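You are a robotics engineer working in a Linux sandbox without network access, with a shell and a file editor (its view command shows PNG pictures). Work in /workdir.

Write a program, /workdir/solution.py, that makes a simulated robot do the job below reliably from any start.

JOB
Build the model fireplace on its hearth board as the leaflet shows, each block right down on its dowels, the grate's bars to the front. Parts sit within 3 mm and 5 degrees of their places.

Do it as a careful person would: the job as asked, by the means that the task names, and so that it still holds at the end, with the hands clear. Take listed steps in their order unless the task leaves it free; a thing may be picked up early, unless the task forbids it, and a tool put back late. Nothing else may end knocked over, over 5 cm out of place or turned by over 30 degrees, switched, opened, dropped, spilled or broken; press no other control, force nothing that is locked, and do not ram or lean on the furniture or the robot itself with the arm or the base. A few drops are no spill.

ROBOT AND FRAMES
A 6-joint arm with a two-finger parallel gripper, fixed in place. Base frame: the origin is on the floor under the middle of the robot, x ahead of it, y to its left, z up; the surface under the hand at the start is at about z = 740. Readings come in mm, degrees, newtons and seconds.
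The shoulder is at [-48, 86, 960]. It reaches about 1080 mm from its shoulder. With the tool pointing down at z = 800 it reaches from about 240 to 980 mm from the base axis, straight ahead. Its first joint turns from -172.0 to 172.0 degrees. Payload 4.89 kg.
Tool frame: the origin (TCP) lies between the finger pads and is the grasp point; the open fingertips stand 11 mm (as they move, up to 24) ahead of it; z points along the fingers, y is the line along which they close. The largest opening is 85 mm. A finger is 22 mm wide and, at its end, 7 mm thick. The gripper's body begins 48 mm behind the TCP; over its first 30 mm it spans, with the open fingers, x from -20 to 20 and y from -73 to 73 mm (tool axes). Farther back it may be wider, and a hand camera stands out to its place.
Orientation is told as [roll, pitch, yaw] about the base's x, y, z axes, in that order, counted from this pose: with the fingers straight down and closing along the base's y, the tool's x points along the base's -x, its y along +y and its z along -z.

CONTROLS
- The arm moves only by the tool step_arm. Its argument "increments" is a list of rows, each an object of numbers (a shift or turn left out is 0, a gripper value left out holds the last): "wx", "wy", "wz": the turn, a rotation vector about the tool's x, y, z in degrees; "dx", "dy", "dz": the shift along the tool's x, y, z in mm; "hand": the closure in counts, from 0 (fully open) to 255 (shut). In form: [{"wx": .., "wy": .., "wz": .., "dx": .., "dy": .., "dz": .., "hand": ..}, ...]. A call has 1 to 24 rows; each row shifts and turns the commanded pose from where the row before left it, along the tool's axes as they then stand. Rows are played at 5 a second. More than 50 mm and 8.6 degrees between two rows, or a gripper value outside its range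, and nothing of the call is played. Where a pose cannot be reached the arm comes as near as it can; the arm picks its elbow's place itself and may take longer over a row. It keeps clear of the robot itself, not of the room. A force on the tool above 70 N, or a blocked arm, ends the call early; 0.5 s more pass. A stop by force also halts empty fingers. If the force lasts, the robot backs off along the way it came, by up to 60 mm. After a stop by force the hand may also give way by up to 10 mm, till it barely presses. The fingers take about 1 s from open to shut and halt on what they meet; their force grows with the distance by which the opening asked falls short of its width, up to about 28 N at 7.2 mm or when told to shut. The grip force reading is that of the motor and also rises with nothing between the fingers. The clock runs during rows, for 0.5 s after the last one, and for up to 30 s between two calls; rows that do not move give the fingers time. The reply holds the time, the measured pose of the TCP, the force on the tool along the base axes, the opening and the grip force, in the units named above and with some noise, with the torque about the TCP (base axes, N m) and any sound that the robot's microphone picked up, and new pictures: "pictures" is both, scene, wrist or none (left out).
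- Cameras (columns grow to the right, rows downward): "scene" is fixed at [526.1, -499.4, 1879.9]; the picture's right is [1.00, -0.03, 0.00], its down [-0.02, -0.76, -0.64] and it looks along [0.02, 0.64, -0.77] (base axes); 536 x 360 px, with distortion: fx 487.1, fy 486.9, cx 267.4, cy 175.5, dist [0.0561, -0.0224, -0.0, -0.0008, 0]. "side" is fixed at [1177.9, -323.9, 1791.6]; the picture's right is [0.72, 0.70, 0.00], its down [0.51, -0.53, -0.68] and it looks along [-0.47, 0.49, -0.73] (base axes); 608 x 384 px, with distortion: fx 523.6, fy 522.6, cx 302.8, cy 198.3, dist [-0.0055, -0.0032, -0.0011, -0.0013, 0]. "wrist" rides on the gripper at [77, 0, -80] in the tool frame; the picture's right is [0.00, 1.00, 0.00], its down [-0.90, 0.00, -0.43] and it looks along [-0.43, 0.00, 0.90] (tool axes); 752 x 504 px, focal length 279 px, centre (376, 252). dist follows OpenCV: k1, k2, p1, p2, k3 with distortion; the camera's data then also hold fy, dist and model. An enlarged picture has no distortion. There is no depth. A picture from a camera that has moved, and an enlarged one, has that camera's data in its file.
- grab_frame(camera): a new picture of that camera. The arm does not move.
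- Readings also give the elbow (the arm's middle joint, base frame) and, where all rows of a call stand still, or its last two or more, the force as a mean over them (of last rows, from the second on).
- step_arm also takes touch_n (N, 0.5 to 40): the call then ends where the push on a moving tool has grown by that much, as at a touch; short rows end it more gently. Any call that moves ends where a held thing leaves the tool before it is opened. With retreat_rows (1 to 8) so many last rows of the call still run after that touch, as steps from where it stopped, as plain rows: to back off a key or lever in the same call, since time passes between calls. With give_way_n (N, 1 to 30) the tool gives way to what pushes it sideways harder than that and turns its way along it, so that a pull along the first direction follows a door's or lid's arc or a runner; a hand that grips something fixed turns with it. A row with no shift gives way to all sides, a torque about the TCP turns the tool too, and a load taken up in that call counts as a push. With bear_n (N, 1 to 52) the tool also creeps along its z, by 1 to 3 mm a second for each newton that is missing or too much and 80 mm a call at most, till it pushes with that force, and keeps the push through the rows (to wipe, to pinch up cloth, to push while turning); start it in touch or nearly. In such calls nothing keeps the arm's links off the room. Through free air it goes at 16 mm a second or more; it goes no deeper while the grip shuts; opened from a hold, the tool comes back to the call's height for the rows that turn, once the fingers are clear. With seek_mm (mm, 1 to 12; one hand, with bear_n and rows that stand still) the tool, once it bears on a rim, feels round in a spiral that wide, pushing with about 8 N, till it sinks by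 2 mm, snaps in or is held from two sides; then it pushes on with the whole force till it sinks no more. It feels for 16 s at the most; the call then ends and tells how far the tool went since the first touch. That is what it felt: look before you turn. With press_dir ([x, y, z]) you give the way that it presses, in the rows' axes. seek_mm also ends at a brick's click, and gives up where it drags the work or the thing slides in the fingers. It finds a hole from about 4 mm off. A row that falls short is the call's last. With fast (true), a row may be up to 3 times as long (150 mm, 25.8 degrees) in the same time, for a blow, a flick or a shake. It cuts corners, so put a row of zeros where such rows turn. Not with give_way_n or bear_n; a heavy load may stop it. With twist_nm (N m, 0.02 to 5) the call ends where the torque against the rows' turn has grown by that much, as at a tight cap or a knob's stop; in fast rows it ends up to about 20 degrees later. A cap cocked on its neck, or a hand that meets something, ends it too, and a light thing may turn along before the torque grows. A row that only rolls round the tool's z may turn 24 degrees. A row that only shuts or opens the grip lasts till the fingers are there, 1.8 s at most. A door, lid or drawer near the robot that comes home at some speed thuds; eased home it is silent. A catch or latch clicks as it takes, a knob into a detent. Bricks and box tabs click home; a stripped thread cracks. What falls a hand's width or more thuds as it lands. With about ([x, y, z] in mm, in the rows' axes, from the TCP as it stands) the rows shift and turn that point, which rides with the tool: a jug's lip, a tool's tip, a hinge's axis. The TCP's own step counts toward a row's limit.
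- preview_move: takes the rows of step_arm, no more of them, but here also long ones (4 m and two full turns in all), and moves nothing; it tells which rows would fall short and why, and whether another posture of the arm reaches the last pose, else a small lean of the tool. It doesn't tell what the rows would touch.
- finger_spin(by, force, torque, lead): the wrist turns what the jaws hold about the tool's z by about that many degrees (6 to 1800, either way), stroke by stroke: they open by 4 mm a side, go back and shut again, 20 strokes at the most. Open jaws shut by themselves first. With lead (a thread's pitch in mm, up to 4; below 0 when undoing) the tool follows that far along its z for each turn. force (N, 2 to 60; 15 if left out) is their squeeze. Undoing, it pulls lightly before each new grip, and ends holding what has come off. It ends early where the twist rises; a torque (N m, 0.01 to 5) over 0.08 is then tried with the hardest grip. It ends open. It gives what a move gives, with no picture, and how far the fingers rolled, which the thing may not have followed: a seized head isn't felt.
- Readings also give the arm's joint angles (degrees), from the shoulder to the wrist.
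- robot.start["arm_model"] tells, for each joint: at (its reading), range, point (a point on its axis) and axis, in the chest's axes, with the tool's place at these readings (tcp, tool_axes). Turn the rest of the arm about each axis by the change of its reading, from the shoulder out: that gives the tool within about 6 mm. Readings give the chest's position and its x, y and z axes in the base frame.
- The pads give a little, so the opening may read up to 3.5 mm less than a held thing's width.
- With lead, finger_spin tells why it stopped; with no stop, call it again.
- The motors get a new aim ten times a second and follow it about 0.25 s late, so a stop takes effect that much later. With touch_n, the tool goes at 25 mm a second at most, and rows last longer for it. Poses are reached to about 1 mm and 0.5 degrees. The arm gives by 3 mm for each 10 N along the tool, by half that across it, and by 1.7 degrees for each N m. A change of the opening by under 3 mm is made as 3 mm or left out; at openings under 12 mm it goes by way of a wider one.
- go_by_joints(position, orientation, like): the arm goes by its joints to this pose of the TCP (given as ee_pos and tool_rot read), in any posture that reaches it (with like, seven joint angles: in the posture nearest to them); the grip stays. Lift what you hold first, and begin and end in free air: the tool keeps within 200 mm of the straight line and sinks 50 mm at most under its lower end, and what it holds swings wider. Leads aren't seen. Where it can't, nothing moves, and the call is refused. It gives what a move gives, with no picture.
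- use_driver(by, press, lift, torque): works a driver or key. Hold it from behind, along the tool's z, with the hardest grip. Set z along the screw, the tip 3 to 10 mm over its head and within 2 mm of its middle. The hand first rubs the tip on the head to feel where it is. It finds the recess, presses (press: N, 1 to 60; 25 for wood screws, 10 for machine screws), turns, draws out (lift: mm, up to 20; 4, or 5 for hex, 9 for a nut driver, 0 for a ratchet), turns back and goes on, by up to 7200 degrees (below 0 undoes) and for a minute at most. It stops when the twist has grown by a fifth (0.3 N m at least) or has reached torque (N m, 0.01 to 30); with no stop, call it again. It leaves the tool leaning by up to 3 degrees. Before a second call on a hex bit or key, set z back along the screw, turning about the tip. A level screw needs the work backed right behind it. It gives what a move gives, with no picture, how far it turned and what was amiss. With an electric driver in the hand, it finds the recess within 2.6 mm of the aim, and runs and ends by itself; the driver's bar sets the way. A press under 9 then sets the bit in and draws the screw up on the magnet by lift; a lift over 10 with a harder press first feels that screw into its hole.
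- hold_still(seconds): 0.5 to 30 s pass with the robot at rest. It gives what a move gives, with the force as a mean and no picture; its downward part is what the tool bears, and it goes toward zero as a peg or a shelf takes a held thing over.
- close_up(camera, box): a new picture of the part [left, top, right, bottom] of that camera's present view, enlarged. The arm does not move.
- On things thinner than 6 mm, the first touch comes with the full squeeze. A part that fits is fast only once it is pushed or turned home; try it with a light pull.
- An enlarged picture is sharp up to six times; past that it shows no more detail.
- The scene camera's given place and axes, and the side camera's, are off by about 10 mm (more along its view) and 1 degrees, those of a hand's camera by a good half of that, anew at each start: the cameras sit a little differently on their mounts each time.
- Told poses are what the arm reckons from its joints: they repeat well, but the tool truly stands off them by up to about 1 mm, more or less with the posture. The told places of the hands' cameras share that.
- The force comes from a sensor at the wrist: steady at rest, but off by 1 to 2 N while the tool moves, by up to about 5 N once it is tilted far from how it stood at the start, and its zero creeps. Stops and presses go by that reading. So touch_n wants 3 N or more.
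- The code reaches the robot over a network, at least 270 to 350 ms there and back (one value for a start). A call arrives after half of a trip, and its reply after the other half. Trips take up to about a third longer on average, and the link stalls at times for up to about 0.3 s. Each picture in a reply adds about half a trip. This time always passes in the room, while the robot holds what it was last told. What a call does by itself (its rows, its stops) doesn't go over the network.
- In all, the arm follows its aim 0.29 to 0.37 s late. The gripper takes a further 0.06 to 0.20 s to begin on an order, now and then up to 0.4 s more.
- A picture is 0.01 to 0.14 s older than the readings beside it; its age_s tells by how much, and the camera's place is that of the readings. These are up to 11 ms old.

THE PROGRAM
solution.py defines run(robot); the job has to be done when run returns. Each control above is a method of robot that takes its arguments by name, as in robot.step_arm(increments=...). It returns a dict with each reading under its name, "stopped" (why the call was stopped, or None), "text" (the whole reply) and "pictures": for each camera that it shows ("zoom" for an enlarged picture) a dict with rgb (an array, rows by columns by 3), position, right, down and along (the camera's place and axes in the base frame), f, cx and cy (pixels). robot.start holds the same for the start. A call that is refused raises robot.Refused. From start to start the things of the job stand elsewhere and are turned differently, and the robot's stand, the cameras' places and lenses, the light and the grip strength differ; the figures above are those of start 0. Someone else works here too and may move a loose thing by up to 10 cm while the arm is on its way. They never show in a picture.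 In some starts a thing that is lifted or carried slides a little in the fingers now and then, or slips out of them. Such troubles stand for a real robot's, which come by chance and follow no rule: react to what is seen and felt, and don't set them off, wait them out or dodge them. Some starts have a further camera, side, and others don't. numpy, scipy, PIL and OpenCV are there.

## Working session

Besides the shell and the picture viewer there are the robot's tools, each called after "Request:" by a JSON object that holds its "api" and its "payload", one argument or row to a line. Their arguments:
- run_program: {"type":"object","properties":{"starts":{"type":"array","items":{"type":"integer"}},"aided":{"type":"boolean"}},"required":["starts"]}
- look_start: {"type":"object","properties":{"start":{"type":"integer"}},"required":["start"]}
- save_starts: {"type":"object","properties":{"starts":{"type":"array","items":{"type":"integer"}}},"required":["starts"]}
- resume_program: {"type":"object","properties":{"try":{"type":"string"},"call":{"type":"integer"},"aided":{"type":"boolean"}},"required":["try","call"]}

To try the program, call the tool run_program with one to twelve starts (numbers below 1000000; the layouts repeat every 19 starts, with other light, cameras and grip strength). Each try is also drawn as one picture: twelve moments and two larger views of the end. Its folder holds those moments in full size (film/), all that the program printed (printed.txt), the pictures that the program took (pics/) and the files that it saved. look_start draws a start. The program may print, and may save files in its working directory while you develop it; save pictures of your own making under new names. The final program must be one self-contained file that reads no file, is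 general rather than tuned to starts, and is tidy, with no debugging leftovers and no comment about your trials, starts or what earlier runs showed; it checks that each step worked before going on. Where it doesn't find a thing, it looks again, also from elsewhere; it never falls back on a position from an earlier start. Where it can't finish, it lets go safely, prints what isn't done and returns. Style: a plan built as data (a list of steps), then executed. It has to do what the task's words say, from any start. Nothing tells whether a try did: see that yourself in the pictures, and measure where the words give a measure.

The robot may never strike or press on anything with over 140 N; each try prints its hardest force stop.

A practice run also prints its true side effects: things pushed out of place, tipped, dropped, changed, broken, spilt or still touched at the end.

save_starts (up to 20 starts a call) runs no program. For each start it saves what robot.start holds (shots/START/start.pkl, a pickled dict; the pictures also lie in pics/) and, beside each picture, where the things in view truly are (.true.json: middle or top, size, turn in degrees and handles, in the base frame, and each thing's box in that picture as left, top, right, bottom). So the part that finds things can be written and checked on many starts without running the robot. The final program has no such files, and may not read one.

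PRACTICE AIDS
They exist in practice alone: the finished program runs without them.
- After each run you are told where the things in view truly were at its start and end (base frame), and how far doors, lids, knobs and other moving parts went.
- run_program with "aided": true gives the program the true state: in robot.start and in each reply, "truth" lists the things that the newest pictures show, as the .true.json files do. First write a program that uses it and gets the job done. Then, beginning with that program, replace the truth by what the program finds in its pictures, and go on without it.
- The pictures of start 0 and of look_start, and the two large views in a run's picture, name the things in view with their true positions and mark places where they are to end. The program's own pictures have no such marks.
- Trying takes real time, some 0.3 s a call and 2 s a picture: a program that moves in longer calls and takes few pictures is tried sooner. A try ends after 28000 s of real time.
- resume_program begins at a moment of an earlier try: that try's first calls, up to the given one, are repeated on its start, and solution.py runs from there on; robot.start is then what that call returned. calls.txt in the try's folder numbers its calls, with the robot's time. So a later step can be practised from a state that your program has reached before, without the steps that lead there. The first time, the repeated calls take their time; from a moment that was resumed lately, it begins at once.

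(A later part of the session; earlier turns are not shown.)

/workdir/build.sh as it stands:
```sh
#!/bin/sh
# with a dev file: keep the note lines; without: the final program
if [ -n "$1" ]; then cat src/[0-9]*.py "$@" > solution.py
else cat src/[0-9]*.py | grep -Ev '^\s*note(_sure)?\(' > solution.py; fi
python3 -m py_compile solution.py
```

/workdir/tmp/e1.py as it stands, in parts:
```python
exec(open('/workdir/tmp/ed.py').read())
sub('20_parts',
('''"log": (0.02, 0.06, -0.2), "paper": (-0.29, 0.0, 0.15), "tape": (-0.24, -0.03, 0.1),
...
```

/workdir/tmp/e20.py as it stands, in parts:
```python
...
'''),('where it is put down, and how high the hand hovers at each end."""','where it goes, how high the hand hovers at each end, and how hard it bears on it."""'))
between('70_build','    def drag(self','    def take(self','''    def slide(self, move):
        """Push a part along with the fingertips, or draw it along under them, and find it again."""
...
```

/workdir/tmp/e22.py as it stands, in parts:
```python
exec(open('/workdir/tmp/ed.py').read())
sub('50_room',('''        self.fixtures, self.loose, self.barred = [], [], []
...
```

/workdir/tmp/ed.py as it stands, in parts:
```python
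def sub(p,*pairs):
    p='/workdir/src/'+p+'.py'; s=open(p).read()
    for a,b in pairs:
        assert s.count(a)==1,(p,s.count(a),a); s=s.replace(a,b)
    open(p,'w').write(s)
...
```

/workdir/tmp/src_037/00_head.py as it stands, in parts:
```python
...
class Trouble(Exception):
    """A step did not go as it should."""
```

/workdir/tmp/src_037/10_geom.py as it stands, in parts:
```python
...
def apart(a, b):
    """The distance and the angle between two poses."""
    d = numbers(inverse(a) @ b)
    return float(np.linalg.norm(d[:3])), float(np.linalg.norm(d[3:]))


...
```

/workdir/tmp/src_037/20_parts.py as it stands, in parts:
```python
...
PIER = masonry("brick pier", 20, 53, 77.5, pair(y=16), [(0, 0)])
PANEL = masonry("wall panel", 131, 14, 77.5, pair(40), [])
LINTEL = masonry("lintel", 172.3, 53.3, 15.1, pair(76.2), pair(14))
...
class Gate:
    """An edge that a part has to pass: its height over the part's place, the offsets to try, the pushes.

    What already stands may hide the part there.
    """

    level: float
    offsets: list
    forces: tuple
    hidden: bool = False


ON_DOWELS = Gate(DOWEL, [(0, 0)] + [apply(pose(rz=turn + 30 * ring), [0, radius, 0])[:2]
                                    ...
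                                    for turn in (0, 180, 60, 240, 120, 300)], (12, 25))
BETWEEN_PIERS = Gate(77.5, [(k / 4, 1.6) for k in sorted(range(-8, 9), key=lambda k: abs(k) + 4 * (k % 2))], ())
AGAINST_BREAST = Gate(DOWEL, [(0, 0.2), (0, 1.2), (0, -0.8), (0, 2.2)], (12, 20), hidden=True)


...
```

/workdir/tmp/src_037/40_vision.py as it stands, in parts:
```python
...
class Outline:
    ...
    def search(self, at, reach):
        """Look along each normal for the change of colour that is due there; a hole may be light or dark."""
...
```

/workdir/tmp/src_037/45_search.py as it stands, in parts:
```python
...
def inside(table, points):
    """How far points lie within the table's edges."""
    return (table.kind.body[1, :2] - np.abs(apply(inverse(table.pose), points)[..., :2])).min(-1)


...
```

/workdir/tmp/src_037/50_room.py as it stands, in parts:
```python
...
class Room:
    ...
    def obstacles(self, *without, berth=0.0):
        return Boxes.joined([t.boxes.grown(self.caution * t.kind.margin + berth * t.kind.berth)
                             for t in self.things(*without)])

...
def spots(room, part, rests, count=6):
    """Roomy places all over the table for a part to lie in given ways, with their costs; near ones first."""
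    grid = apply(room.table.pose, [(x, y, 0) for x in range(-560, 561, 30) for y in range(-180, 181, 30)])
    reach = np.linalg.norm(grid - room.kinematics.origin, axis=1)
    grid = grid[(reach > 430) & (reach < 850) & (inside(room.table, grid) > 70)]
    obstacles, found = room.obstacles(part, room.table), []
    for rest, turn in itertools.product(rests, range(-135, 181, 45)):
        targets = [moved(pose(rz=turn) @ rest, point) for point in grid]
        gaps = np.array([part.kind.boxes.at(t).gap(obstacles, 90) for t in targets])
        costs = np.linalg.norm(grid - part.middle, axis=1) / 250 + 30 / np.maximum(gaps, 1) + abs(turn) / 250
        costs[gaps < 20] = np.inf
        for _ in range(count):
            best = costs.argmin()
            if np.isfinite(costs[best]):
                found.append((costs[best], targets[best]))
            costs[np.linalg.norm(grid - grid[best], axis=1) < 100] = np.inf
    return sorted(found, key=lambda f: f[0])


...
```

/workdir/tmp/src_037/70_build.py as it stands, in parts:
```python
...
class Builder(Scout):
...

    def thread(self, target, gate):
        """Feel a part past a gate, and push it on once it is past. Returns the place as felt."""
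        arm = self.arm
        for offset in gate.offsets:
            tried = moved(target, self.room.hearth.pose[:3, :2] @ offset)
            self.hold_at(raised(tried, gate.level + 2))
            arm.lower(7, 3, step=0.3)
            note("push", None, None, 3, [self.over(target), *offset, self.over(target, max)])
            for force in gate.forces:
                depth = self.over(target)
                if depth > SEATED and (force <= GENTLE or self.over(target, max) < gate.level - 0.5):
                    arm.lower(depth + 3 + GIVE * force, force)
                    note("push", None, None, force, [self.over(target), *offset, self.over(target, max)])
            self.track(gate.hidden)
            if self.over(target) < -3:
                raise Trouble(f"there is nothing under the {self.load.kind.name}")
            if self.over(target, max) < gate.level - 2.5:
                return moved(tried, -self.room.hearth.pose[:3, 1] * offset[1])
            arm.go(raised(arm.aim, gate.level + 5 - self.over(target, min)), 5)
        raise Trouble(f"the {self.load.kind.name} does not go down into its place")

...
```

```bash
cd /workdir && grep -h "^ *8[59] " runs/037_start348/log.txt | cut -c1-200; for d in runs/02[6-9]_* runs/03[1-7]_*; do [ -f $d/log.txt ] && python3 tmp/sum.py $d | grep "wall panel" | grep "p3:7[0-9]" | sed "s/^/${d#runs/} /; s/PRE#[0-9]* [0-9.]*//; s/PRESS.*//; s/wall panel//; s/\.\.*:/:/g; s/,1.6//g" | cut -c1-420; done
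```

```text
 85 c316 placed     0.16 [0.5, 0.0, 0.0, 0.0, 0.0, 16.3, 6.1] true-est(tool) [44.2, -66.1, 25.6] yaw 85 tilt 155
 89 c339 fallen fire grate 0.73 [7.0, 0.1, 4.1, -9.1] true-est(tool) [0.1, 0.4, -0.1] yaw 0 tilt 155
026_start38 c245  LOOK#88 [75.0]...... p3:73.6@0.0 p4:12.7@0.0 held#102 0.73 (-4.2 0.9 0.8)  [4.1 0.1 -1.1] y 0 t 0: p3:6.5@0.0,0.2 p12:5.7@0.0,0.2 p20:-0.9@0.0,0.2 
026_start39 c211 ...... p3:76.8@0.0: p3:73.6@-0.5 p4:13.3@-0.5: p3:5.8@0.0,0.2 p12:0.2@0.0,0.2 held#121 0.39 (0.0 0.0 0.0)  [-0.8 0.1 -0.2] y -0 t 0 
026_start40 c242 ...... p3:73.4@0.0 p4:13.2@0.0...... p3:2.8@0.0,0.2 p12:0.0@0.0,0.2 held#121 0.64 (11.1 -13.6 -13.0)  [-4.0 0.4 3.2] y -0 t 0 TROUBLE stopped in row 6: the force on the tool ch: stand -0.1 S#127:5/6.3 fallen wall panel#128 0.79 [6.7, 0.0, 0.0, 10.0] fallen wall panel#129 0.2 [1.8, 9.9, -1.6, 0.3] S#130:6/6.0
026_start40 c321  LOOK#132 [418.0]: p3:77.6@0.0: p3:77.6@-0.5...... p3:74.2@0.5 p4:12.7@0.5: p3:3.1@0.0,0.2 p12:0.0@0.0,0.2 
026_start42 c229 ...... p3:73.9@0.0 p4:12.6@0.0: p3:2.8@0.0,0.2 p12:-0.1@0.0,0.2 
026_start43 c220  LOOK#85 [44.0]...... p3:73.3@0.0 p4:13.5@0.0...... p3:2.2@0.0,0.2 p12:0.1@0.0,0.2 held#108 0.72 (0.2 1.5 4.0)  [-1.7 0.1 1.2] y 0 t 0 
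026_start44 c213 ...... p3:76.7@0.0: p3:72.9@-0.5 p4:13.1@-0.5: p3:4.1@0.0,0.2 p12:-0.0@0.0,0.2 
026_start46 c234 : p3:73.7@0.0 p4:13.5@0.0: p3:2.5@0.0,0.2 p12:0.1@0.0,0.2 
026_start52 c311  LOOK#109 [222.0] held#113 0.69 (-7.2 6.6 3.4)  [4.2 0.5 -3.6] y 0 t 0: p3:77.9@0.0: p3:77.0@-0.5 held#120 0.82 (0.4 -0.1 1.7)  [-1.7 0.4 1.5] y 0 t 0: p3:77.2@0.5: p3:77.4@-1.0: p3:77.2@1.0 held#136 0.79 (-0.0 0.4 1.8)  [-1.2 0.3 1.2] y 0 t 0...... p3:73.5@-1.5 p4:12.9@-1.5: p3:6.6@0.0,0.2 p12:6.2@0.0,0.2 held#154 0.83 (-0.0 -0.1 2.0)  [-1.7 -0.2 2.0] y 0 t 0: p3:6.8@0.0,1.2 p12:0.2@0.0,1.2 held#163
027_start45 c239 : p3:72.9@0.0: p3:1.8@0.0,0.2 p12:0.1@0.0,0.2 
027_start47 c237  : p3:71.6@0.0: p3:5.5@0.0,0.2 p12:0.4@0.0,0.2 
027_start49 c219  LOOK#83 [133.0]: p3:73.2@0.0: p3:1.9@0.0,0.2 p12:-0.2@0.0,0.2 
027_start51 c226 .. p3:77.8@0.0: p3:77.1@-0.5: p3:77.0@0.5: p3:77.2@-1.0: p3:77.6@1.0: p3:76.8@-1.5: p3:77.7@1.5... p3:77.1@-2.0: p3:77.8@2.0: p3:76.6^77.3@-2.5: p3:77.8@2.5.. p3:77.4@-3.0... p3:77.8@3.0 TROUBLE the wall panel does not go down into its p: stand -0.1 S#164:5/6.3 fallen wall panel#165 0.82 [8.2, -0.0, -0.0, 10.0] S#166:6/6.3
027_start51 c367  LOOK#168 [152.0]: p3:71.9@0.0: p3:1.4@0.0,0.2 p12:-0.2@0.0,0.2 PLACED#182 1.0 [3.0, 0.4, 0.1, 20.0] 
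027_start57 c261  LOOK#98 [84.0]... p3:72.5@0.0....... p3:2.1@0.0,0.2 p12:0.9@0.0,0.2 PLACED#118 0.96 [-11.7, 0.6, -0.0, 20.0] 
027_start60 c244 : p3:76.3@0.0... p3:76.4^77.1@-0.5: p3:72.2@0.5....... p3:2.1@0.0,0.2 p12:-0.2@0.0,0.2 
027_start71 c222 : p3:77.8@0.0.... p3:72.5@-0.5: p3:1.6@0.0,0.2 p12:0.4@0.0,0.2 PLACED#107 1.0 [-1.7, -0.5, -0.0, 20.0] 
028_start102 c242  LOOK#96 [429.0] held#100 0.79 (-0.9 1.1 3.2)  [1.1 0.2 -1.2] y -0 t 3... p3:73.0@0.0 held#106 0.83 (-1.0 1.4 3.0)  [0.6 -0.1 -0.7] y -0 t 1: p3:4.5@0.0,0.2 p12:-0.6@0.0,0.2 
028_start108 c231 ...... p3:77.6@0.0..... p3:71.9@-0.5..... p3:2.6@0.0,0.2 p12:0.2@0.0,0.2 
028_start115 c202   p3:72.7@0.0: p3:5.3@0.0,0.2 p12:-0.0@0.0,0.2 
028_start117 c239 : p3:73.2@0.0: p3:1.7@0.0,0.2 p12:0.2@0.0,0.2 
028_start123 c363  : p3:78.2@0.0: p3:78.4@-0.5:.. p3:72.7@0.5: p3:3.2@0.0,0.2 p12:1.0@0.0,0.2 PLACED#156 1.0 [4.1, 0.4, -0.1, 20.0] 
028_start134 c232  :: p3:77.2@0.0....... p3:73.0@-0.5: p3:7.5@0.0,0.2 p12:1.8@0.0,0.2 p20:1.6@0.0,0.2 
029_start201 c320  held#129 0.71 (-2.2 3.3 4.6)  [1.9 0.3 -4.1] y 0 t 4: p3:75.2@0.0 held#134 0.69 (-2.9 4.5 4.7)  [2.5 0.3 -5.4] y 0 t 1 TROUBLE stopped in row 3: the force on the tool ch held#136 0.65 (-4.1 6.6 4.9)  [2.9 0.2 -7.1] y -0 t 1... stand -5.5 S#141:5/6.7 fallen wall panel#142 0.91 [8.6, 0.0, 0.0, 10.0] S#143:6/6.7
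029_start201 c525 : p3:72.6@0.0: p3:5.1@0.0,0.2 p12:0.2@0.0,0.2 
029_start203 c245  LOOK#97 [70.0]..... p3:72.7@0.0 held#109 0.49 (0.0 0.0 0.0)  [1.3 0.1 -1.6] y -0 t 0: p3:2.1@0.0,0.2 p12:-0.5@0.0,0.2 
029_start206 c286  LOOK#104 [272.0]:: p3:73.2@0.0.. p3:2.7@0.0,0.2 p12:-0.1@0.0,0.2 
031_start317 c763 ...... p3:72.9@0.0: p3:1.8@0.0,0.2 p12:0.0@0.0,0.2 
035_start331 c209 : p3:72.9@0.0..... p3:1.1@0.0,0.2 
035_start332 c262   p3:78.0@0.0....... p3:77.6@-0.5: p3:72.2@0.5..... p3:2.2@0.0,0.2 p12:0.3@0.0,0.2 PLACED#129 1.0 [11.2, -0.1, 0.0, 20.0] 
035_start333 c223 : p3:77.6@0.0... p3:71.5@-0.5..... p3:3.1@0.0,0.2 p12:-0.1@0.0,0.2 PLACED#113 1.0 [-1.8, 0.2, 0.3, 20.0] 
035_start334 c244 : p3:72.8@0.0... p3:2.3@0.0,0.2 p12:-0.0@0.0,0.2 
035_start335 c221 : p3:73.4@0.0.... p3:5.4@0.0,0.2 p12:-0.2@0.0,0.2 
035_start336 c201 : p3:71.9@0.0: p3:2.0@0.0,0.2 p12:0.4@0.0,0.2 
035_start337 c226 ..... p3:76.9^77.7@0.0.... p3:72.7@-0.5: p3:2.7@0.0,0.2 p12:-0.1@0.0,0.2 
035_start338 c220 .. p3:73.8@0.0: p3:2.6@0.0,0.2 p12:-0.4@0.0,0.2 PLACED#98 1.0 [-5.7, 0.6, -0.1, 20.0] 
035_start339 c219 .... p3:73.5@0.0: p3:2.1@0.0,0.2 p12:-0.2@0.0,0.2 
035_start340 c233 ........ p3:77.3@0.0: p3:77.4@-0.5...... p3:77.6@0.5: p3:77.3@-1.0.... p3:72.8@1.0: p3:2.3@0.0,0.2 p12:0.3@0.0,0.2 
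035_start341 c208 ..... p3:72.0@0.0: p3:2.6@0.0,0.2 p12:0.3@0.0,0.2 
036_start330 c362 : p3:73.4@0.0: p3:7.8@0.0,0.2 p12:0.1@0.0,0.2 PLACED#142 0.96 [-15.1, 0.8, 0.2, 20.0] 
036_start343 c391 : p3:72.9@0.0...... p3:1.7@0.0,0.2 p12:0.4@0.0,0.2 
036_start344 c517 : p3:72.6@0.0: p3:2.8@0.0,0.2 p12:-0.6@0.0,0.2 
036_start345 c500 : p3:72.8@0.0: p3:2.1@0.0,0.2 p12:0.0@0.0,0.2 
037_start346 c526 : p3:73.3@0.0: p3:3.9@0.0,0.2 p12:0.3@0.0,0.2 
037_start347 c512 ..... p3:76.9^77.6@0.0.... p3:77.1@-0.5: p3:73.1@0.5: p3:5.5@0.0,0.2 p12:0.1@0.0,0.2 PLACED#195 1.0 [-2.4, -0.6, 0.1, 20.0] 
037_start351 c455  held#169 0.61 (-1.4 2.8 2.0)  [1.7 0.8 -1.9] y 0 t 3:: p3:74.8@0.0 held#174 0.64 (0.0 0.0 0.0)  [1.1 0.5 1.9] y 0 t 1...... p3:77.0@-0.5 held#182 0.62 (-2.0 2.3 1.2)  [2.8 0.6 -0.7] y 0 t 4: p3:75.1@0.5 held#188 0.63 (0.0 0.0 0.0)  [1.8 0.5 2.0] y 0 t 2: p3:77.1@-1.0 held#191 0.62 (0.0 0.0 0.0)  [1.1 0.8 2.7] y 0 t 3:.. p3:77.0@1.0 held#196 0.62 (-2.1 2.4 1.3)  [2.9 0.6 -0.9] y 0 t 3.... p3:74.9@-0
037_start351 c584  held#241 0.81 (0.0 0.0 0.0)  [0.5 0.1 -1.6] y -0 t 0: p3:77.3@0.0...... p3:77.7@-0.5..... p3:77.3@0.5: p3:77.8@-1.0....... p3:72.0@1.0.... p3:2.1@0.0,0.2 p12:0.1@0.0,0.2 PLACED#284 0.92 [-9.4, 0.3, -0.2, 20.0] 
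037_start352 c598  held#210 0.73 (-0.4 0.5 3.0)  [-0.0 0.5 0.4] y 0 t 3.... p3:75.9@0.0 held#217 0.75 (-1.0 1.7 3.0)  [1.3 1.1 -1.0] y 1 t 1: p3:5.5@0.0,0.2 p12:5.3@0.0,0.2 p20:5.4@0.0,0.2..... p3:5.5@0.0,1.2 p12:5.3@0.0,1.2 p20:5.3@0.0,1.2: p3:5.3@0.0,-0.8 p12:5.2@0.0,-0.8 p20:5.1@0.0,-0.8: p3:5.7@0.0,2.2 p12:5.5@0.0,2.2 p20:5.5@0.0,2.2 TROUBLE the wall panel does not go down into its p held#245 0.45 (2.6 -8.4 -15.2
037_start352 c681  LOOK#251 [590.0] held#255 0.86 (0.0 0.0 0.0)  [0.5 1.6 0.4] y -0 t 0: p3:72.3@0.0 held#261 0.84 (0.0 0.0 0.0)  [1.7 1.0 0.7] y 0 t 0: p3:3.1@0.0,0.2 p12:-0.0@0.0,0.2 
```

```bash
cd /workdir && grep -n "class Imprint" -A75 src/4*.py | cut -d- -f3- 
```

```text
src/40_vision.py:323:class Imprint:
    """The edges that a part shows as it is gripped; by them it is followed in the fingers."""

    def __init__(self, view, part):
        edges = view.edges(1.5)
        strength = np.linalg.norm(edges, axis=2)
        fingers = Thing(Kind("fingers", (0, 0, 0), view.hand.kind.solids[:6]), view.hand.pose)
        inside = cv2.dilate(view.silhouette([part]), disc(9)) > cv2.dilate(view.silhouette([fingers]), disc(5))
        peaks = inside & (strength >= cv2.dilate(strength, disc(5))) & (strength > 0.25)
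        pixels = np.argwhere(peaks)[np.argsort(-strength[peaks])[:600], ::-1].astype(float)
        pixels = pixels[view.rays(pixels) @ view.hand.pose[:3, 2] > PALM]
        if len(pixels) < 30:
            raise Trouble(f"the {part.kind.name} can't be seen in the fingers")
        inward = unit(view.pixels(part.middle) - pixels)
        depth = np.full(len(pixels), np.inf)
        for step in range(0, 12, 2):
            depth = np.where(np.isinf(depth), view.cast(pixels + step * inward, [part])[1], depth)
        pixels, depth = pixels[np.isfinite(depth)], depth[np.isfinite(depth)]
        self.points = apply(inverse(view.hand.pose), view.pose[:3, 3] + view.rays(pixels) * depth[:, None])
        self.edges = View.sample(edges, pixels)
        self.rig = inverse(view.pose) @ view.hand.pose
        middle = self.points.mean(0)
        sight = middle - inverse(self.rig)[:3, 3]
        self.frame = pose(*middle, ry=np.degrees(np.arctan2(sight[0], sight[2])))

    def slides(self, values):
        """Shifts across and along the line of sight and turns between the pads, as poses of the tool."""
        turns = {angle: pose(ry=angle) for angle in np.unique(values[:, 2])}
        poses = np.array([turns[angle] for angle in values[:, 2]])
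        poses[:, [0, 2], 3] = values[:, :2]
        return self.frame @ poses @ inverse(self.frame)

    def likeness(self, view, edges, values, stride=1):
        """How well a view shows the imprint after each slide; the grip's own picture would give 1."""
        poses = view.pose @ self.rig @ self.slides(values)
        points = self.points[::stride] @ poses[:, :3, :3].transpose(0, 2, 1) + poses[:, None, :3, 3]
        found = View.sample(edges, view.pixels(points))
        return (found * self.edges[::stride]).sum((1, 2)) / np.square(self.edges[::stride]).sum()

    def slide(self, view):
        """How the part has moved along the pads, in the tool's frame, and how sure that is."""
        sharp = view.edges(1.5)
        grid = np.array(list(itertools.product(np.arange(-8, 12, 0.5), np.arange(-9, 16, 1.5), range(-14, 15))))
        rough = self.likeness(view, cv2.GaussianBlur(sharp, (0, 0), 2.5), grid, 1 + len(self.points) // 200)
        best = np.vstack([np.zeros(3), grid[np.argsort(-rough)[:12]]])
        around = np.array(list(itertools.product((0, -1, 1), (0, -3, 3), (0, -2, 2))))
        for step in (0.2, 0.2, 0.2, 0.1, 0.1, 0.1, 0.05, 0.05, 0.025, 0.025):
            tried = best[:, None] + step * around
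            scores = self.likeness(view, sharp, tried.reshape(-1, 3)).reshape(len(best), -1)
            best = tried[np.arange(len(best)), scores.argmax(1)]
        still = self.likeness(view, sharp, np.zeros((1, 3)))[0]
        slide = self.slides(best)[scores.max(1).argmax()] if scores.max() > 1.08 * still else np.eye(4)
        return slide, scores.max()
```

```bash
cd /workdir && cat src/00_head.py; grep -n "class Trouble" -B2 -A4 src/*.py; grep -h "^EXC" runs/*/printed.txt | sort | uniq -c; grep -l "^EXC" runs/*/printed.txt; grep -n "def inside" -A8 src/*.py; cat tmp/ed.py; python3 tmp/sum.py runs/037_start355 | tail -4 | cut -c1-700
```

```text
"""Build the model fireplace on its hearth board, in the order of the leaflet.

Lengths are in mm and angles in degrees; a pose is a 4 x 4 matrix. Everything is found
with the wrist camera, whose mount is first calibrated on the hearth board.
"""
import contextlib
import copy
import functools
import itertools
from collections import Counter
from dataclasses import dataclass, field

import cv2
import numpy as np
from scipy import fft
from scipy.spatial import ConvexHull
from scipy.spatial.transform import Rotation


class Trouble(Exception):
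    """A step did not go as it should."""


src/00_head.py-18-
src/00_head.py-19-
src/00_head.py:20:class Trouble(Exception):
src/00_head.py-21-    """A step did not go as it should."""
src/00_head.py-22-
src/00_head.py-23-
      3 EXC a pose is out of reach
      1 EXC stopped in row 8: the held thing left the tool; the commanded pose is now the measured one
      2 EXC the log rack is no longer where it was
      1 EXC the wall panel is no longer where it was
      3 EXC there is no free way for the hand
runs/008_start0/printed.txt
runs/009_start0/printed.txt
runs/009_start2/printed.txt
runs/009_start4/printed.txt
runs/010_start0/printed.txt
runs/010_start10/printed.txt
runs/010_start5/printed.txt
runs/013_start3/printed.txt
runs/013_start7/printed.txt
runs/016_start1/printed.txt
src/45_search.py:100:def inside(table, points):
src/45_search.py-101-    """How far points lie within the table's edges."""
src/45_search.py-102-    return (table.kind.body[1, :2] - np.abs(apply(inverse(table.pose), points)[..., :2])).min(-1)
src/45_search.py-103-
src/45_search.py-104-
src/45_search.py-105-def ground(things, points):
src/45_search.py-106-    """The height of the topmost thing under each point; the table comes first."""
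src/45_search.py-107-    probes = Boxes([pose(*point[:2]) for point in points], np.zeros((len(points), 3)))
src/45_search.py-108-    return np.maximum(probes.lifts(Boxes.joined([t.boxes for t in things])), things[0].pose[2, 3])
def sub(p,*pairs):
    p='/workdir/src/'+p+'.py'; s=open(p).read()
    for a,b in pairs:
        assert s.count(a)==1,(p,s.count(a),a); s=s.replace(a,b)
    open(p,'w').write(s)
def between(p,a,b,new):
    p='/workdir/src/'+p+'.py'; s=open(p).read(); i=s.index(a); j=s.index(b,i) if b else len(s)
    open(p,'w').write(s[:i]+new+s[j:])
c516 wall panel (shift) held#193 0.79 (0.0 0.0 0.0)  [-3.4 -0.2 1.7] y 0 t 180 TROUBLE stopped in row 13: the force on the tool c !stop c533: stopped in row 7: LEFT; the commanded pose is now the measured one [ 354. - TROUBLE stopped in row 7: the held thing left the  S#196:5/5.4 fallen wall panel#197 0.0 [0.0, -8.2, -0.3, 5.8] fallen wall panel#198 0.2 [2.1, 0.3, -1.0, 9.9] fallen wall panel#199 0.22 [1.7, -2.0, 8.1, 5.6] fallen wall panel#200 0.0 [0.0, -3.9, 7.6, 5.2] fallen wall panel#201 0.53 [1.8, -9.9, -1.2, -0.8] fallen wall panel#202 0.67 [0.0, 7.7, -6.4, 0.1] fallen wall panel#203 0.66 [3.0, -9.9, 0.0, -1.5] fallen wall panel#204 0.14 [0.5, -0.9, 2.7, 9.6] fallen wall panel#205 0.49
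c752 wall panel (shift) PRE#227 0.0 TROUBLE the wall panel is no longer where it was S#229:5/5.4 fallen wall panel#230 0.73 [0.0, 0.0, 6.0, 8.0] S#231:6/5.4
c784 wall panel (shift) PRE#234 0.0 TROUBLE the wall panel is no longer where it was S#236:5/5.5 fallen wall panel#237 0.47 [2.9, -9.9, -1.5, 0.8] fallen wall panel#238 0.28 [2.1, 0.3, -1.5, 9.9] fallen wall panel#239 0.21 [1.5, -1.7, 7.6, 6.3] S#240:6/5.3
c828 wall panel (shift) TROUBLE the wall panel is not in the fingers end#245 0.0 []
```

```bash
cd /workdir && cat > tmp/e23.py <<'E'
exec(open('/workdir/tmp/ed.py').read())
sub('20_parts',
('''    What already stands may hide the part there.
''','''    What already stands may hide the part there; skew is how far the part may have turned in the fingers.
'''),
('''    hidden: bool = False
''','''    hidden: bool = False
    skew: float = 15.0
'''),
('''BETWEEN_PIERS = Gate(77.5, [(k / 4, 1.6) for k in sorted(range(-8, 9), key=lambda k: abs(k) + 4 * (k % 2))], ())
''','''BETWEEN_PIERS = Gate(77.5, [(k / 4, 1.6) for k in sorted(range(-8, 9), key=lambda k: abs(k) + 4 * (k % 2))],
                     (), skew=1.0)
'''))
sub('70_build',
('''    def thread(self, target, gate):
        """Feel a part past a gate, and push it on once it is past. Returns the place as felt."""
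        arm = self.arm
        for offset in gate.offsets:
''','''    def check_square(self, gate):
        if apart(self.load.held, self.load.gripped)[1] > gate.skew:
            raise Trouble(f"the {self.load.kind.name} has turned in the fingers")

    def thread(self, target, gate):
        """Feel a part past a gate, and push it on once it is past. Returns the place as felt."""
        arm = self.arm
        for offset in gate.offsets:
            self.check_square(gate)
'''))
sub('50_room',
('''    obstacles, found = room.obstacles(part, room.table), []
''','''    obstacles, found = room.obstacles(part, room.table), []
    brink = np.maximum(30 + 1.5 * max(part.kind.size) - inside(room.table, grid), 0)
    remote = np.linalg.norm(grid - part.middle, axis=1) / 250 + brink / 100
'''),
('''        costs = np.linalg.norm(grid - part.middle, axis=1) / 250 + 30 / np.maximum(gaps, 1) + abs(turn) / 250
''','''        costs = remote + 30 / np.maximum(gaps, 1) + abs(turn) / 250
'''))
E
grep -h " held " runs/02[6-9]_*/log.txt runs/03[1-7]_*/log.txt | python3 -c "
import sys,re
n=0;big=[]
for l in sys.stdin:
    n+=1
    v=eval(re.search(r'\[.*?\]',l).group(0))
    if abs(v[4])>0.6: big.append(l.strip()[:130])
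print(n,len(big))
" ; for d in runs/02[7-9]_* runs/03[1-7]_*; do [ -f $d/log.txt ] && python3 tmp/sum.py $d | grep -v "wall panel\|shift" | grep -E "held#[0-9]+ [0-9.]+ \([-0-9.]+ [-0-9.]+ -?([1-9]|0\.[6-9])" | sed "s/^/${d#runs/} /; s/PRE#[0-9]* [0-9.]*//; s/\.\.*:/:/g; s/S#.*//" | cut -c1-330; done
```

```text
027_start45 c134 chimney brea held#59 0.78 (0.0 5.2 -0.5)  [1.5 -0.1 -1.2] y 0 t 0: p3:5.6 p12:-0.1 held#65 0.74 (0.1 5.0 -0.6)  [1.1 0.6 -0.8] y 0 t 0 PRESS20 [-0.3, -0.3]
027_start45 c281 lintel held#125 0.85 (0.6 2.0 2.1)  [0.5 0.6 -1.4] y 0 t 2:: p3:1.8 p12:-0.1 held#131 0.85 (0.6 2.0 2.2)  [0.0 0.6 -1.5] y 0 t 0 PRESS20 [-0.2, -0.3]
027_start47 c100 chimney brea held#43 0.77 (0.2 5.9 -2.2)  [0.4 0.4 0.1] y 0 t 3..... p3:2.0 p12:0.4 held#52 0.77 (0.1 5.9 -2.2)  [1.0 -0.3 -0.0] y 0 t 0 PRESS20 [0.1, 0.1]
027_start47 c205 right pier LOOK#79 [271.0, 84.0] held#83 0.82 (-0.0 3.4 3.3)  [-0.4 -0.0 -0.5] y 0 t 3: p3:5.3 p12:0.3 held#88 0.82 (0.0 3.2 3.0)  [0.4 -0.9 0.3] y 0 t 0 PRESS20 [0.0, 0.1]
027_start58 c486 right pier LOOK#171 [270.0, 33.0] held#175 0.8 (0.0 0.0 0.0)  [-0.0 4.0 -0.1] y -3 t 5: p3:7.4 p12:7.2 held#185 0.73 (0.0 0.0 0.0)  [0.7 2.2 -0.6] y -3 t 3: p3:6.9@0.0,1.3 p12:6.7@0.0,1.3 held#193 0.65 (0.0 0.0 0.0)  [0.8 2.7 -1.1] y -2 t 3........ p3:6.7@-0.0,-1.3 p12:6.6@-0.0,-1.3: p3:6.7@-1.1,0.7 p12:6.6@-1.1
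027_start60 c380 wide chimney: p3:5.6 p12:3.1 p25:-0.3 held#170 0.76 (-0.1 -0.4 -0.6)  [0.6 -0.2 -0.4] y 0 t 0 PRESS20 [0.0]
028_start104 c155 left pier LOOK#62 [297.0] held#66 0.64 (-0.2 22.0 1.5)  [-0.3 -0.7 0.0] y 0 t 1: p3:1.6 p12:0.7 held#71 0.68 (-0.2 22.0 1.4)  [-0.1 0.2 0.6] y -0 t 0 PRESS20 [-0.1, -0.1]
028_start104 c205 right pier LOOK#79 [57.0] held#83 0.8 (0.0 1.7 1.7)  [-0.3 -0.2 0.6] y 0 t 2... p3:2.0 p12:0.4 held#90 0.8 (-0.0 1.8 1.7)  [-0.1 -0.6 0.2] y -0 t 0 PLACED#91 0.81 [-0.3, -2.6, -0.7, 20.0] PRESS20 [-0.0, -0.0]
029_start203 c126 chimney brea held#57 0.71 (0.1 3.8 -1.1)  [-0.4 -0.4 -0.6] y 0 t 1: p3:2.6 p12:0.1 held#63 0.75 (0.1 3.8 -1.0)  [0.1 -0.7 -1.2] y 0 t 0 PRESS20 [0.1, -0.0]
031_start312 c36 grate LOOK#5 [159.0] held#9 0.54 (0.0 2.7 0.6)  [0.2 0.2 0.5] y 0 t 0 AWKWARD fire grate#10 0.0 [77.8, 84.8, 0.0, 0.0, 0.0, 119.7] TROUBLE fall 
031_start317 c901 wide chimney held#315 0.78 (0.3 4.5 0.5)  [-0.5 -0.5 -0.2] y -0 t 1: p3:6.0 p12:3.5 p25:0.8 held#321 0.79 (0.3 4.6 0.6)  [-0.3 0.0 0.3] y 0 t 0 PRESS20 [0.3]
031_start321 c118 left log rac held#39 0.59 (-1.7 3.5 -2.3)  [2.7 0.2 -2.9] y -0 t 0 AWKWARD log rack#40 0.0 [-126.5, 28.6, 20.0, 0.0, 0.0, 137.1] TROUBLE fall 
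035_start332 c228 right pier LOOK#84 [300.0] held#88 0.61 (0.9 5.1 0.7)  [0.2 0.2 0.7] y 0 t 0: p3:1.7 p12:-0.3 held#93 0.6 (1.1 4.6 0.8)  [0.2 -0.0 0.8] y 0 t 0 PRESS20 [0.1, 0.3]
035_start332 c321 lintel..... p3:7.0 p12:3.4 p25:0.4 held#146 0.47 (0.3 -3.1 -2.2)  [0.9 0.4 0.5] y -0 t 2: p3:2.0@0.0,1.3 p12:1.1@0.0,1.3 held#150 0.5 (0.3 -2.7 -2.2)  [-0.1 0.4 -0.3] y 0 t 0 PRESS20 [0.3, 0.2]
035_start332 c464 chimney pot held#206 0.27 (0.0 0.0 0.0)  [-0.8 0.1 0.3] y -14 t 0: p3:1.8 p12:0.3 held#211 0.27 (-0.6 0.6 1.5)  [-0.7 1.0 0.3] y -14 t 0 PLACED#212 0.9 [1.3, -0.4, -2.9, 20.0] PRESS20 [0.4] end#214 0.0 []
035_start334 c280 lintel held#113 0.77 (0.6 3.9 2.3)  [-0.5 -0.3 0.7] y 0 t 2: p3:2.4 p12:0.1 held#121 0.76 (0.6 4.1 2.4)  [-0.8 -0.0 -0.4] y 0 t 0 PRESS20 [0.1, -0.0]
035_start337 c410 chimney pot held#180 0.51 (0.1 -1.1 0.7)  [1.3 -0.7 0.2] y 22 t 0: p3:2.2 p12:0.5 held#185 0.5 (-0.0 -0.9 0.9)  [2.0 -0.0 0.5] y 22 t 1 PRESS20 [-0.1] end#188 0.0 []
036_start330 c459 lintel held#165 0.63 (-0.7 1.2 0.8)  [1.7 0.3 0.4] y 1 t 2... p3:2.7 p12:0.1^1.3 held#172 0.58 (0.0 0.0 0.0)  [0.9 0.2 1.6] y 1 t 0 PRESS20 [-0.1, -0.1]
036_start343 c253 right pier held#94 0.27 (2.9 15.6 -8.6)  [0.4 -0.2 5.6] y -0 t 6 TROUBLE stopped in row 1: the force on the tool ch held#97 0.3 (2.5 14.7 -7.9)  [0.9 -0.3 6.7] y -0 t 3: stand 7.4 held#100 0.28 (1.3 17.7 -7.1)  [2.2 -0.5 -3.4] y -0 t 13.... stand 3.3 
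036_start343 c679 coping held#254 0.48 (0.1 0.9 -2.7)  [1.1 -0.7 -0.6] y 0 t 3: p3:2.6 p12:0.4 held#259 0.56 (0.2 0.7 -2.7)  [0.3 0.2 0.4] y -0 t 0 PRESS20 [0.1, 0.1]
036_start345 c210 chimney brea held#74 0.84 (-0.1 3.5 1.0)  [0.2 0.2 0.6] y -0 t 2: p3:2.4 p12:0.6 held#80 0.85 (-0.1 3.5 1.0)  [-0.1 0.3 0.6] y 0 t 0 PRESS20 [-0.2, -0.1]
036_start346 c289 chimney brea held#88 0.7 (0.3 6.5 -2.8)  [1.1 -0.5 -0.3] y 0 t 3: p3:1.7 p12:-0.1 held#95 0.7 (0.3 6.3 -2.8)  [0.6 -0.1 -0.3] y 0 t 0 PRESS20 [-0.0, -0.2]
037_start346 c230 right log ra  held#74 0.85 (-0.7 2.2 -1.1)  [-0.4 -0.4 0.3] y -1 t 1...... stand 0.0
037_start351 c243 left pier held#82 0.71 (-0.3 20.7 1.1)  [-0.2 1.0 -0.9] y 0 t 1....... p3:2.1 p12:0.0 held#93 0.75 (-0.3 20.7 1.2)  [-0.2 0.3 -0.9] y 0 t 0 PRESS20 [0.0, 0.1]Traceback (most recent call last):
  File "<string>", line 6, in <module>
    v=eval(re.search(r'\[.*?\]',l).group(0))
  File "<string>", line 1
    [-334. -150.   35.]
     ^^^^^^^^^^^^^^^^^
SyntaxError: invalid syntax. Perhaps you forgot a comma?
```

```bash
cd /workdir && sed -i 's/skew: float = 15.0/skew: float = 5.0/' tmp/e23.py && cat >> tmp/e23.py <<'E'
sub('20_parts',("(12, 20), hidden=True)","(12, 20), hidden=True, skew=1.0)"))
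E
python3 tmp/e23.py && ./build.sh tmp/hooks.py && cat tmp/t66.py | head -40 && cat tmp/t60.py | head -50
```

```text
# full plan chain on first rooms of recorded runs, one per layout
__name__='x'
exec(open('/workdir/tmp/t60.py').read())
runs={}
for r in sorted(glob.glob('/workdir/runs/02[6789]_start*'))+sorted(glob.glob('/workdir/runs/031_start*')):
    if glob.glob(r+'/n00[3-9]_survey.pkl') and int(r.split('start')[-1])%19>=10: runs[int(r.split('start')[-1])%19]=r
print(sorted(runs))
for lay in sorted(runs)[int(sys.argv[1])::2]:
    room=first_room(runs[lay]); b=builder(room,0); out=[]; t0=time.time()
    if len(room.loose)<12: print(lay,'few',len(room.loose)); continue
    for n,step in enumerate(PLAN):
        res,log=chain(b,step)
        out.append('+'.join(str(l[0]) for l in log if len(l)==2) if res=='ok' else res)
        if res!='ok': break
        b.record(PLAN[:n+1])
    print(lay,runs[lay][-12:],' '.join(out),'%.0fs'%(time.time()-t0),flush=True)
# planner Monte-Carlo: fallen part -> chain of moves; checks routes and carries exist
exec(open('/workdir/tmp/rooms.py').read())
import os
def first_room(run):
    _KIN[:]=[Kinematics(load(run+'/start.pkl'))]
    f=[f for f in sorted(glob.glob(run+'/n00*_survey.pkl')) if int(os.path.basename(f)[1:4])>=3]
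    d=max((load(x) for x in f[:2]),key=lambda d:len(d['things'])); room=noted_room(d)
    room.table,room.walls=find_table(unpack(d)[3:11],room.hearth.pose[2,3])
    for t in room.fixtures:
        if t.kind.name=='clutter': t.kind.margin=0
    return room
RUNS=sorted(glob.glob('/workdir/runs/02[678]_start*'))
def builder(room,n):
    b=Builder.__new__(Builder); b.room=copy.copy(room); b.room.loose=list(room.loose); b.plan=PLAN; b.tumbled=set(); b.record(PLAN[:n])
    for s in PLAN[:n]:
        b.room.loose.remove([t for t in b.room.loose if t.kind is s.kind][0])
    return b
def chain(b,step):
    log=[]
    for k in range(6):
        try: m,final=b.choose(step)
        except Trouble as e: return 'UNREACH',log
        b.room.loose.remove(m.part); a=raised(m.grasp.taking(m.part),m.lift); e=raised(m.target@m.grasp.tool,m.drop)
        log.append((round(m.cost,1),np.round(m.target[2,:3]).astype(int).tolist()))
        if b.room.carry(a,e,m.grasp.hand(),hanging(m.part.kind,inverse(m.grasp.tool))) is None: return 'NOCARRY',log+[(a,e,m)]
        if final and m.part.kind is step.kind: return 'ok',log
        b.room.loose.append(Thing(m.part.kind,m.target))
    return 'LOOP',log
def case(seed):
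    rng=np.random.default_rng(seed); run=RUNS[rng.integers(len(RUNS))]; room=first_room(run)
    if len(room.loose)<12: return None
    n=int(rng.integers(12)); step=PLAN[n]; b=builder(room,n); room=b.room
    part=[t for t in room.loose if t.kind is step.kind][0]; room.loose.remove(part)
    for _ in range(200):
        u=rng.uniform(0,1.); p=part.middle*(1-u)+room.hearth.middle*u+rng.normal(0,45,3); p[2]=room.table.pose[2,3]
        rest=step.kind.rests[rng.integers(1,len(step.kind.rests))] if rng.random()<0.85 else step.kind.rests[0]
        t=Thing(step.kind,moved(pose(rz=rng.uniform(0,360))@rest,p))
        if inside(room.table,p)>15 and t.boxes.gap(room.obstacles(room.table))>0: break
    room.loose.append(t); return run,b,step,t
if __name__=='__main__':
  for seed in range(int(sys.argv[1]),int(sys.argv[2])):
    c=case(seed)
    if not c: continue
    run,b,step,t=c; t0=time.time(); where=apply(inverse(b.room.table.pose),t.middle).round()[:2]; gap=t.boxes.gap(b.room.obstacles(b.room.table,t),99); up=t.pose[2,:3].round(1)
    res,log=chain(b,step)
    print(seed,run[-12:],step.name,up,where,'gap%.0f'%gap,res,len(log),[l[0] for l in log if len(l)==2],'%.0fs'%(time.time()-t0),flush=True)
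```

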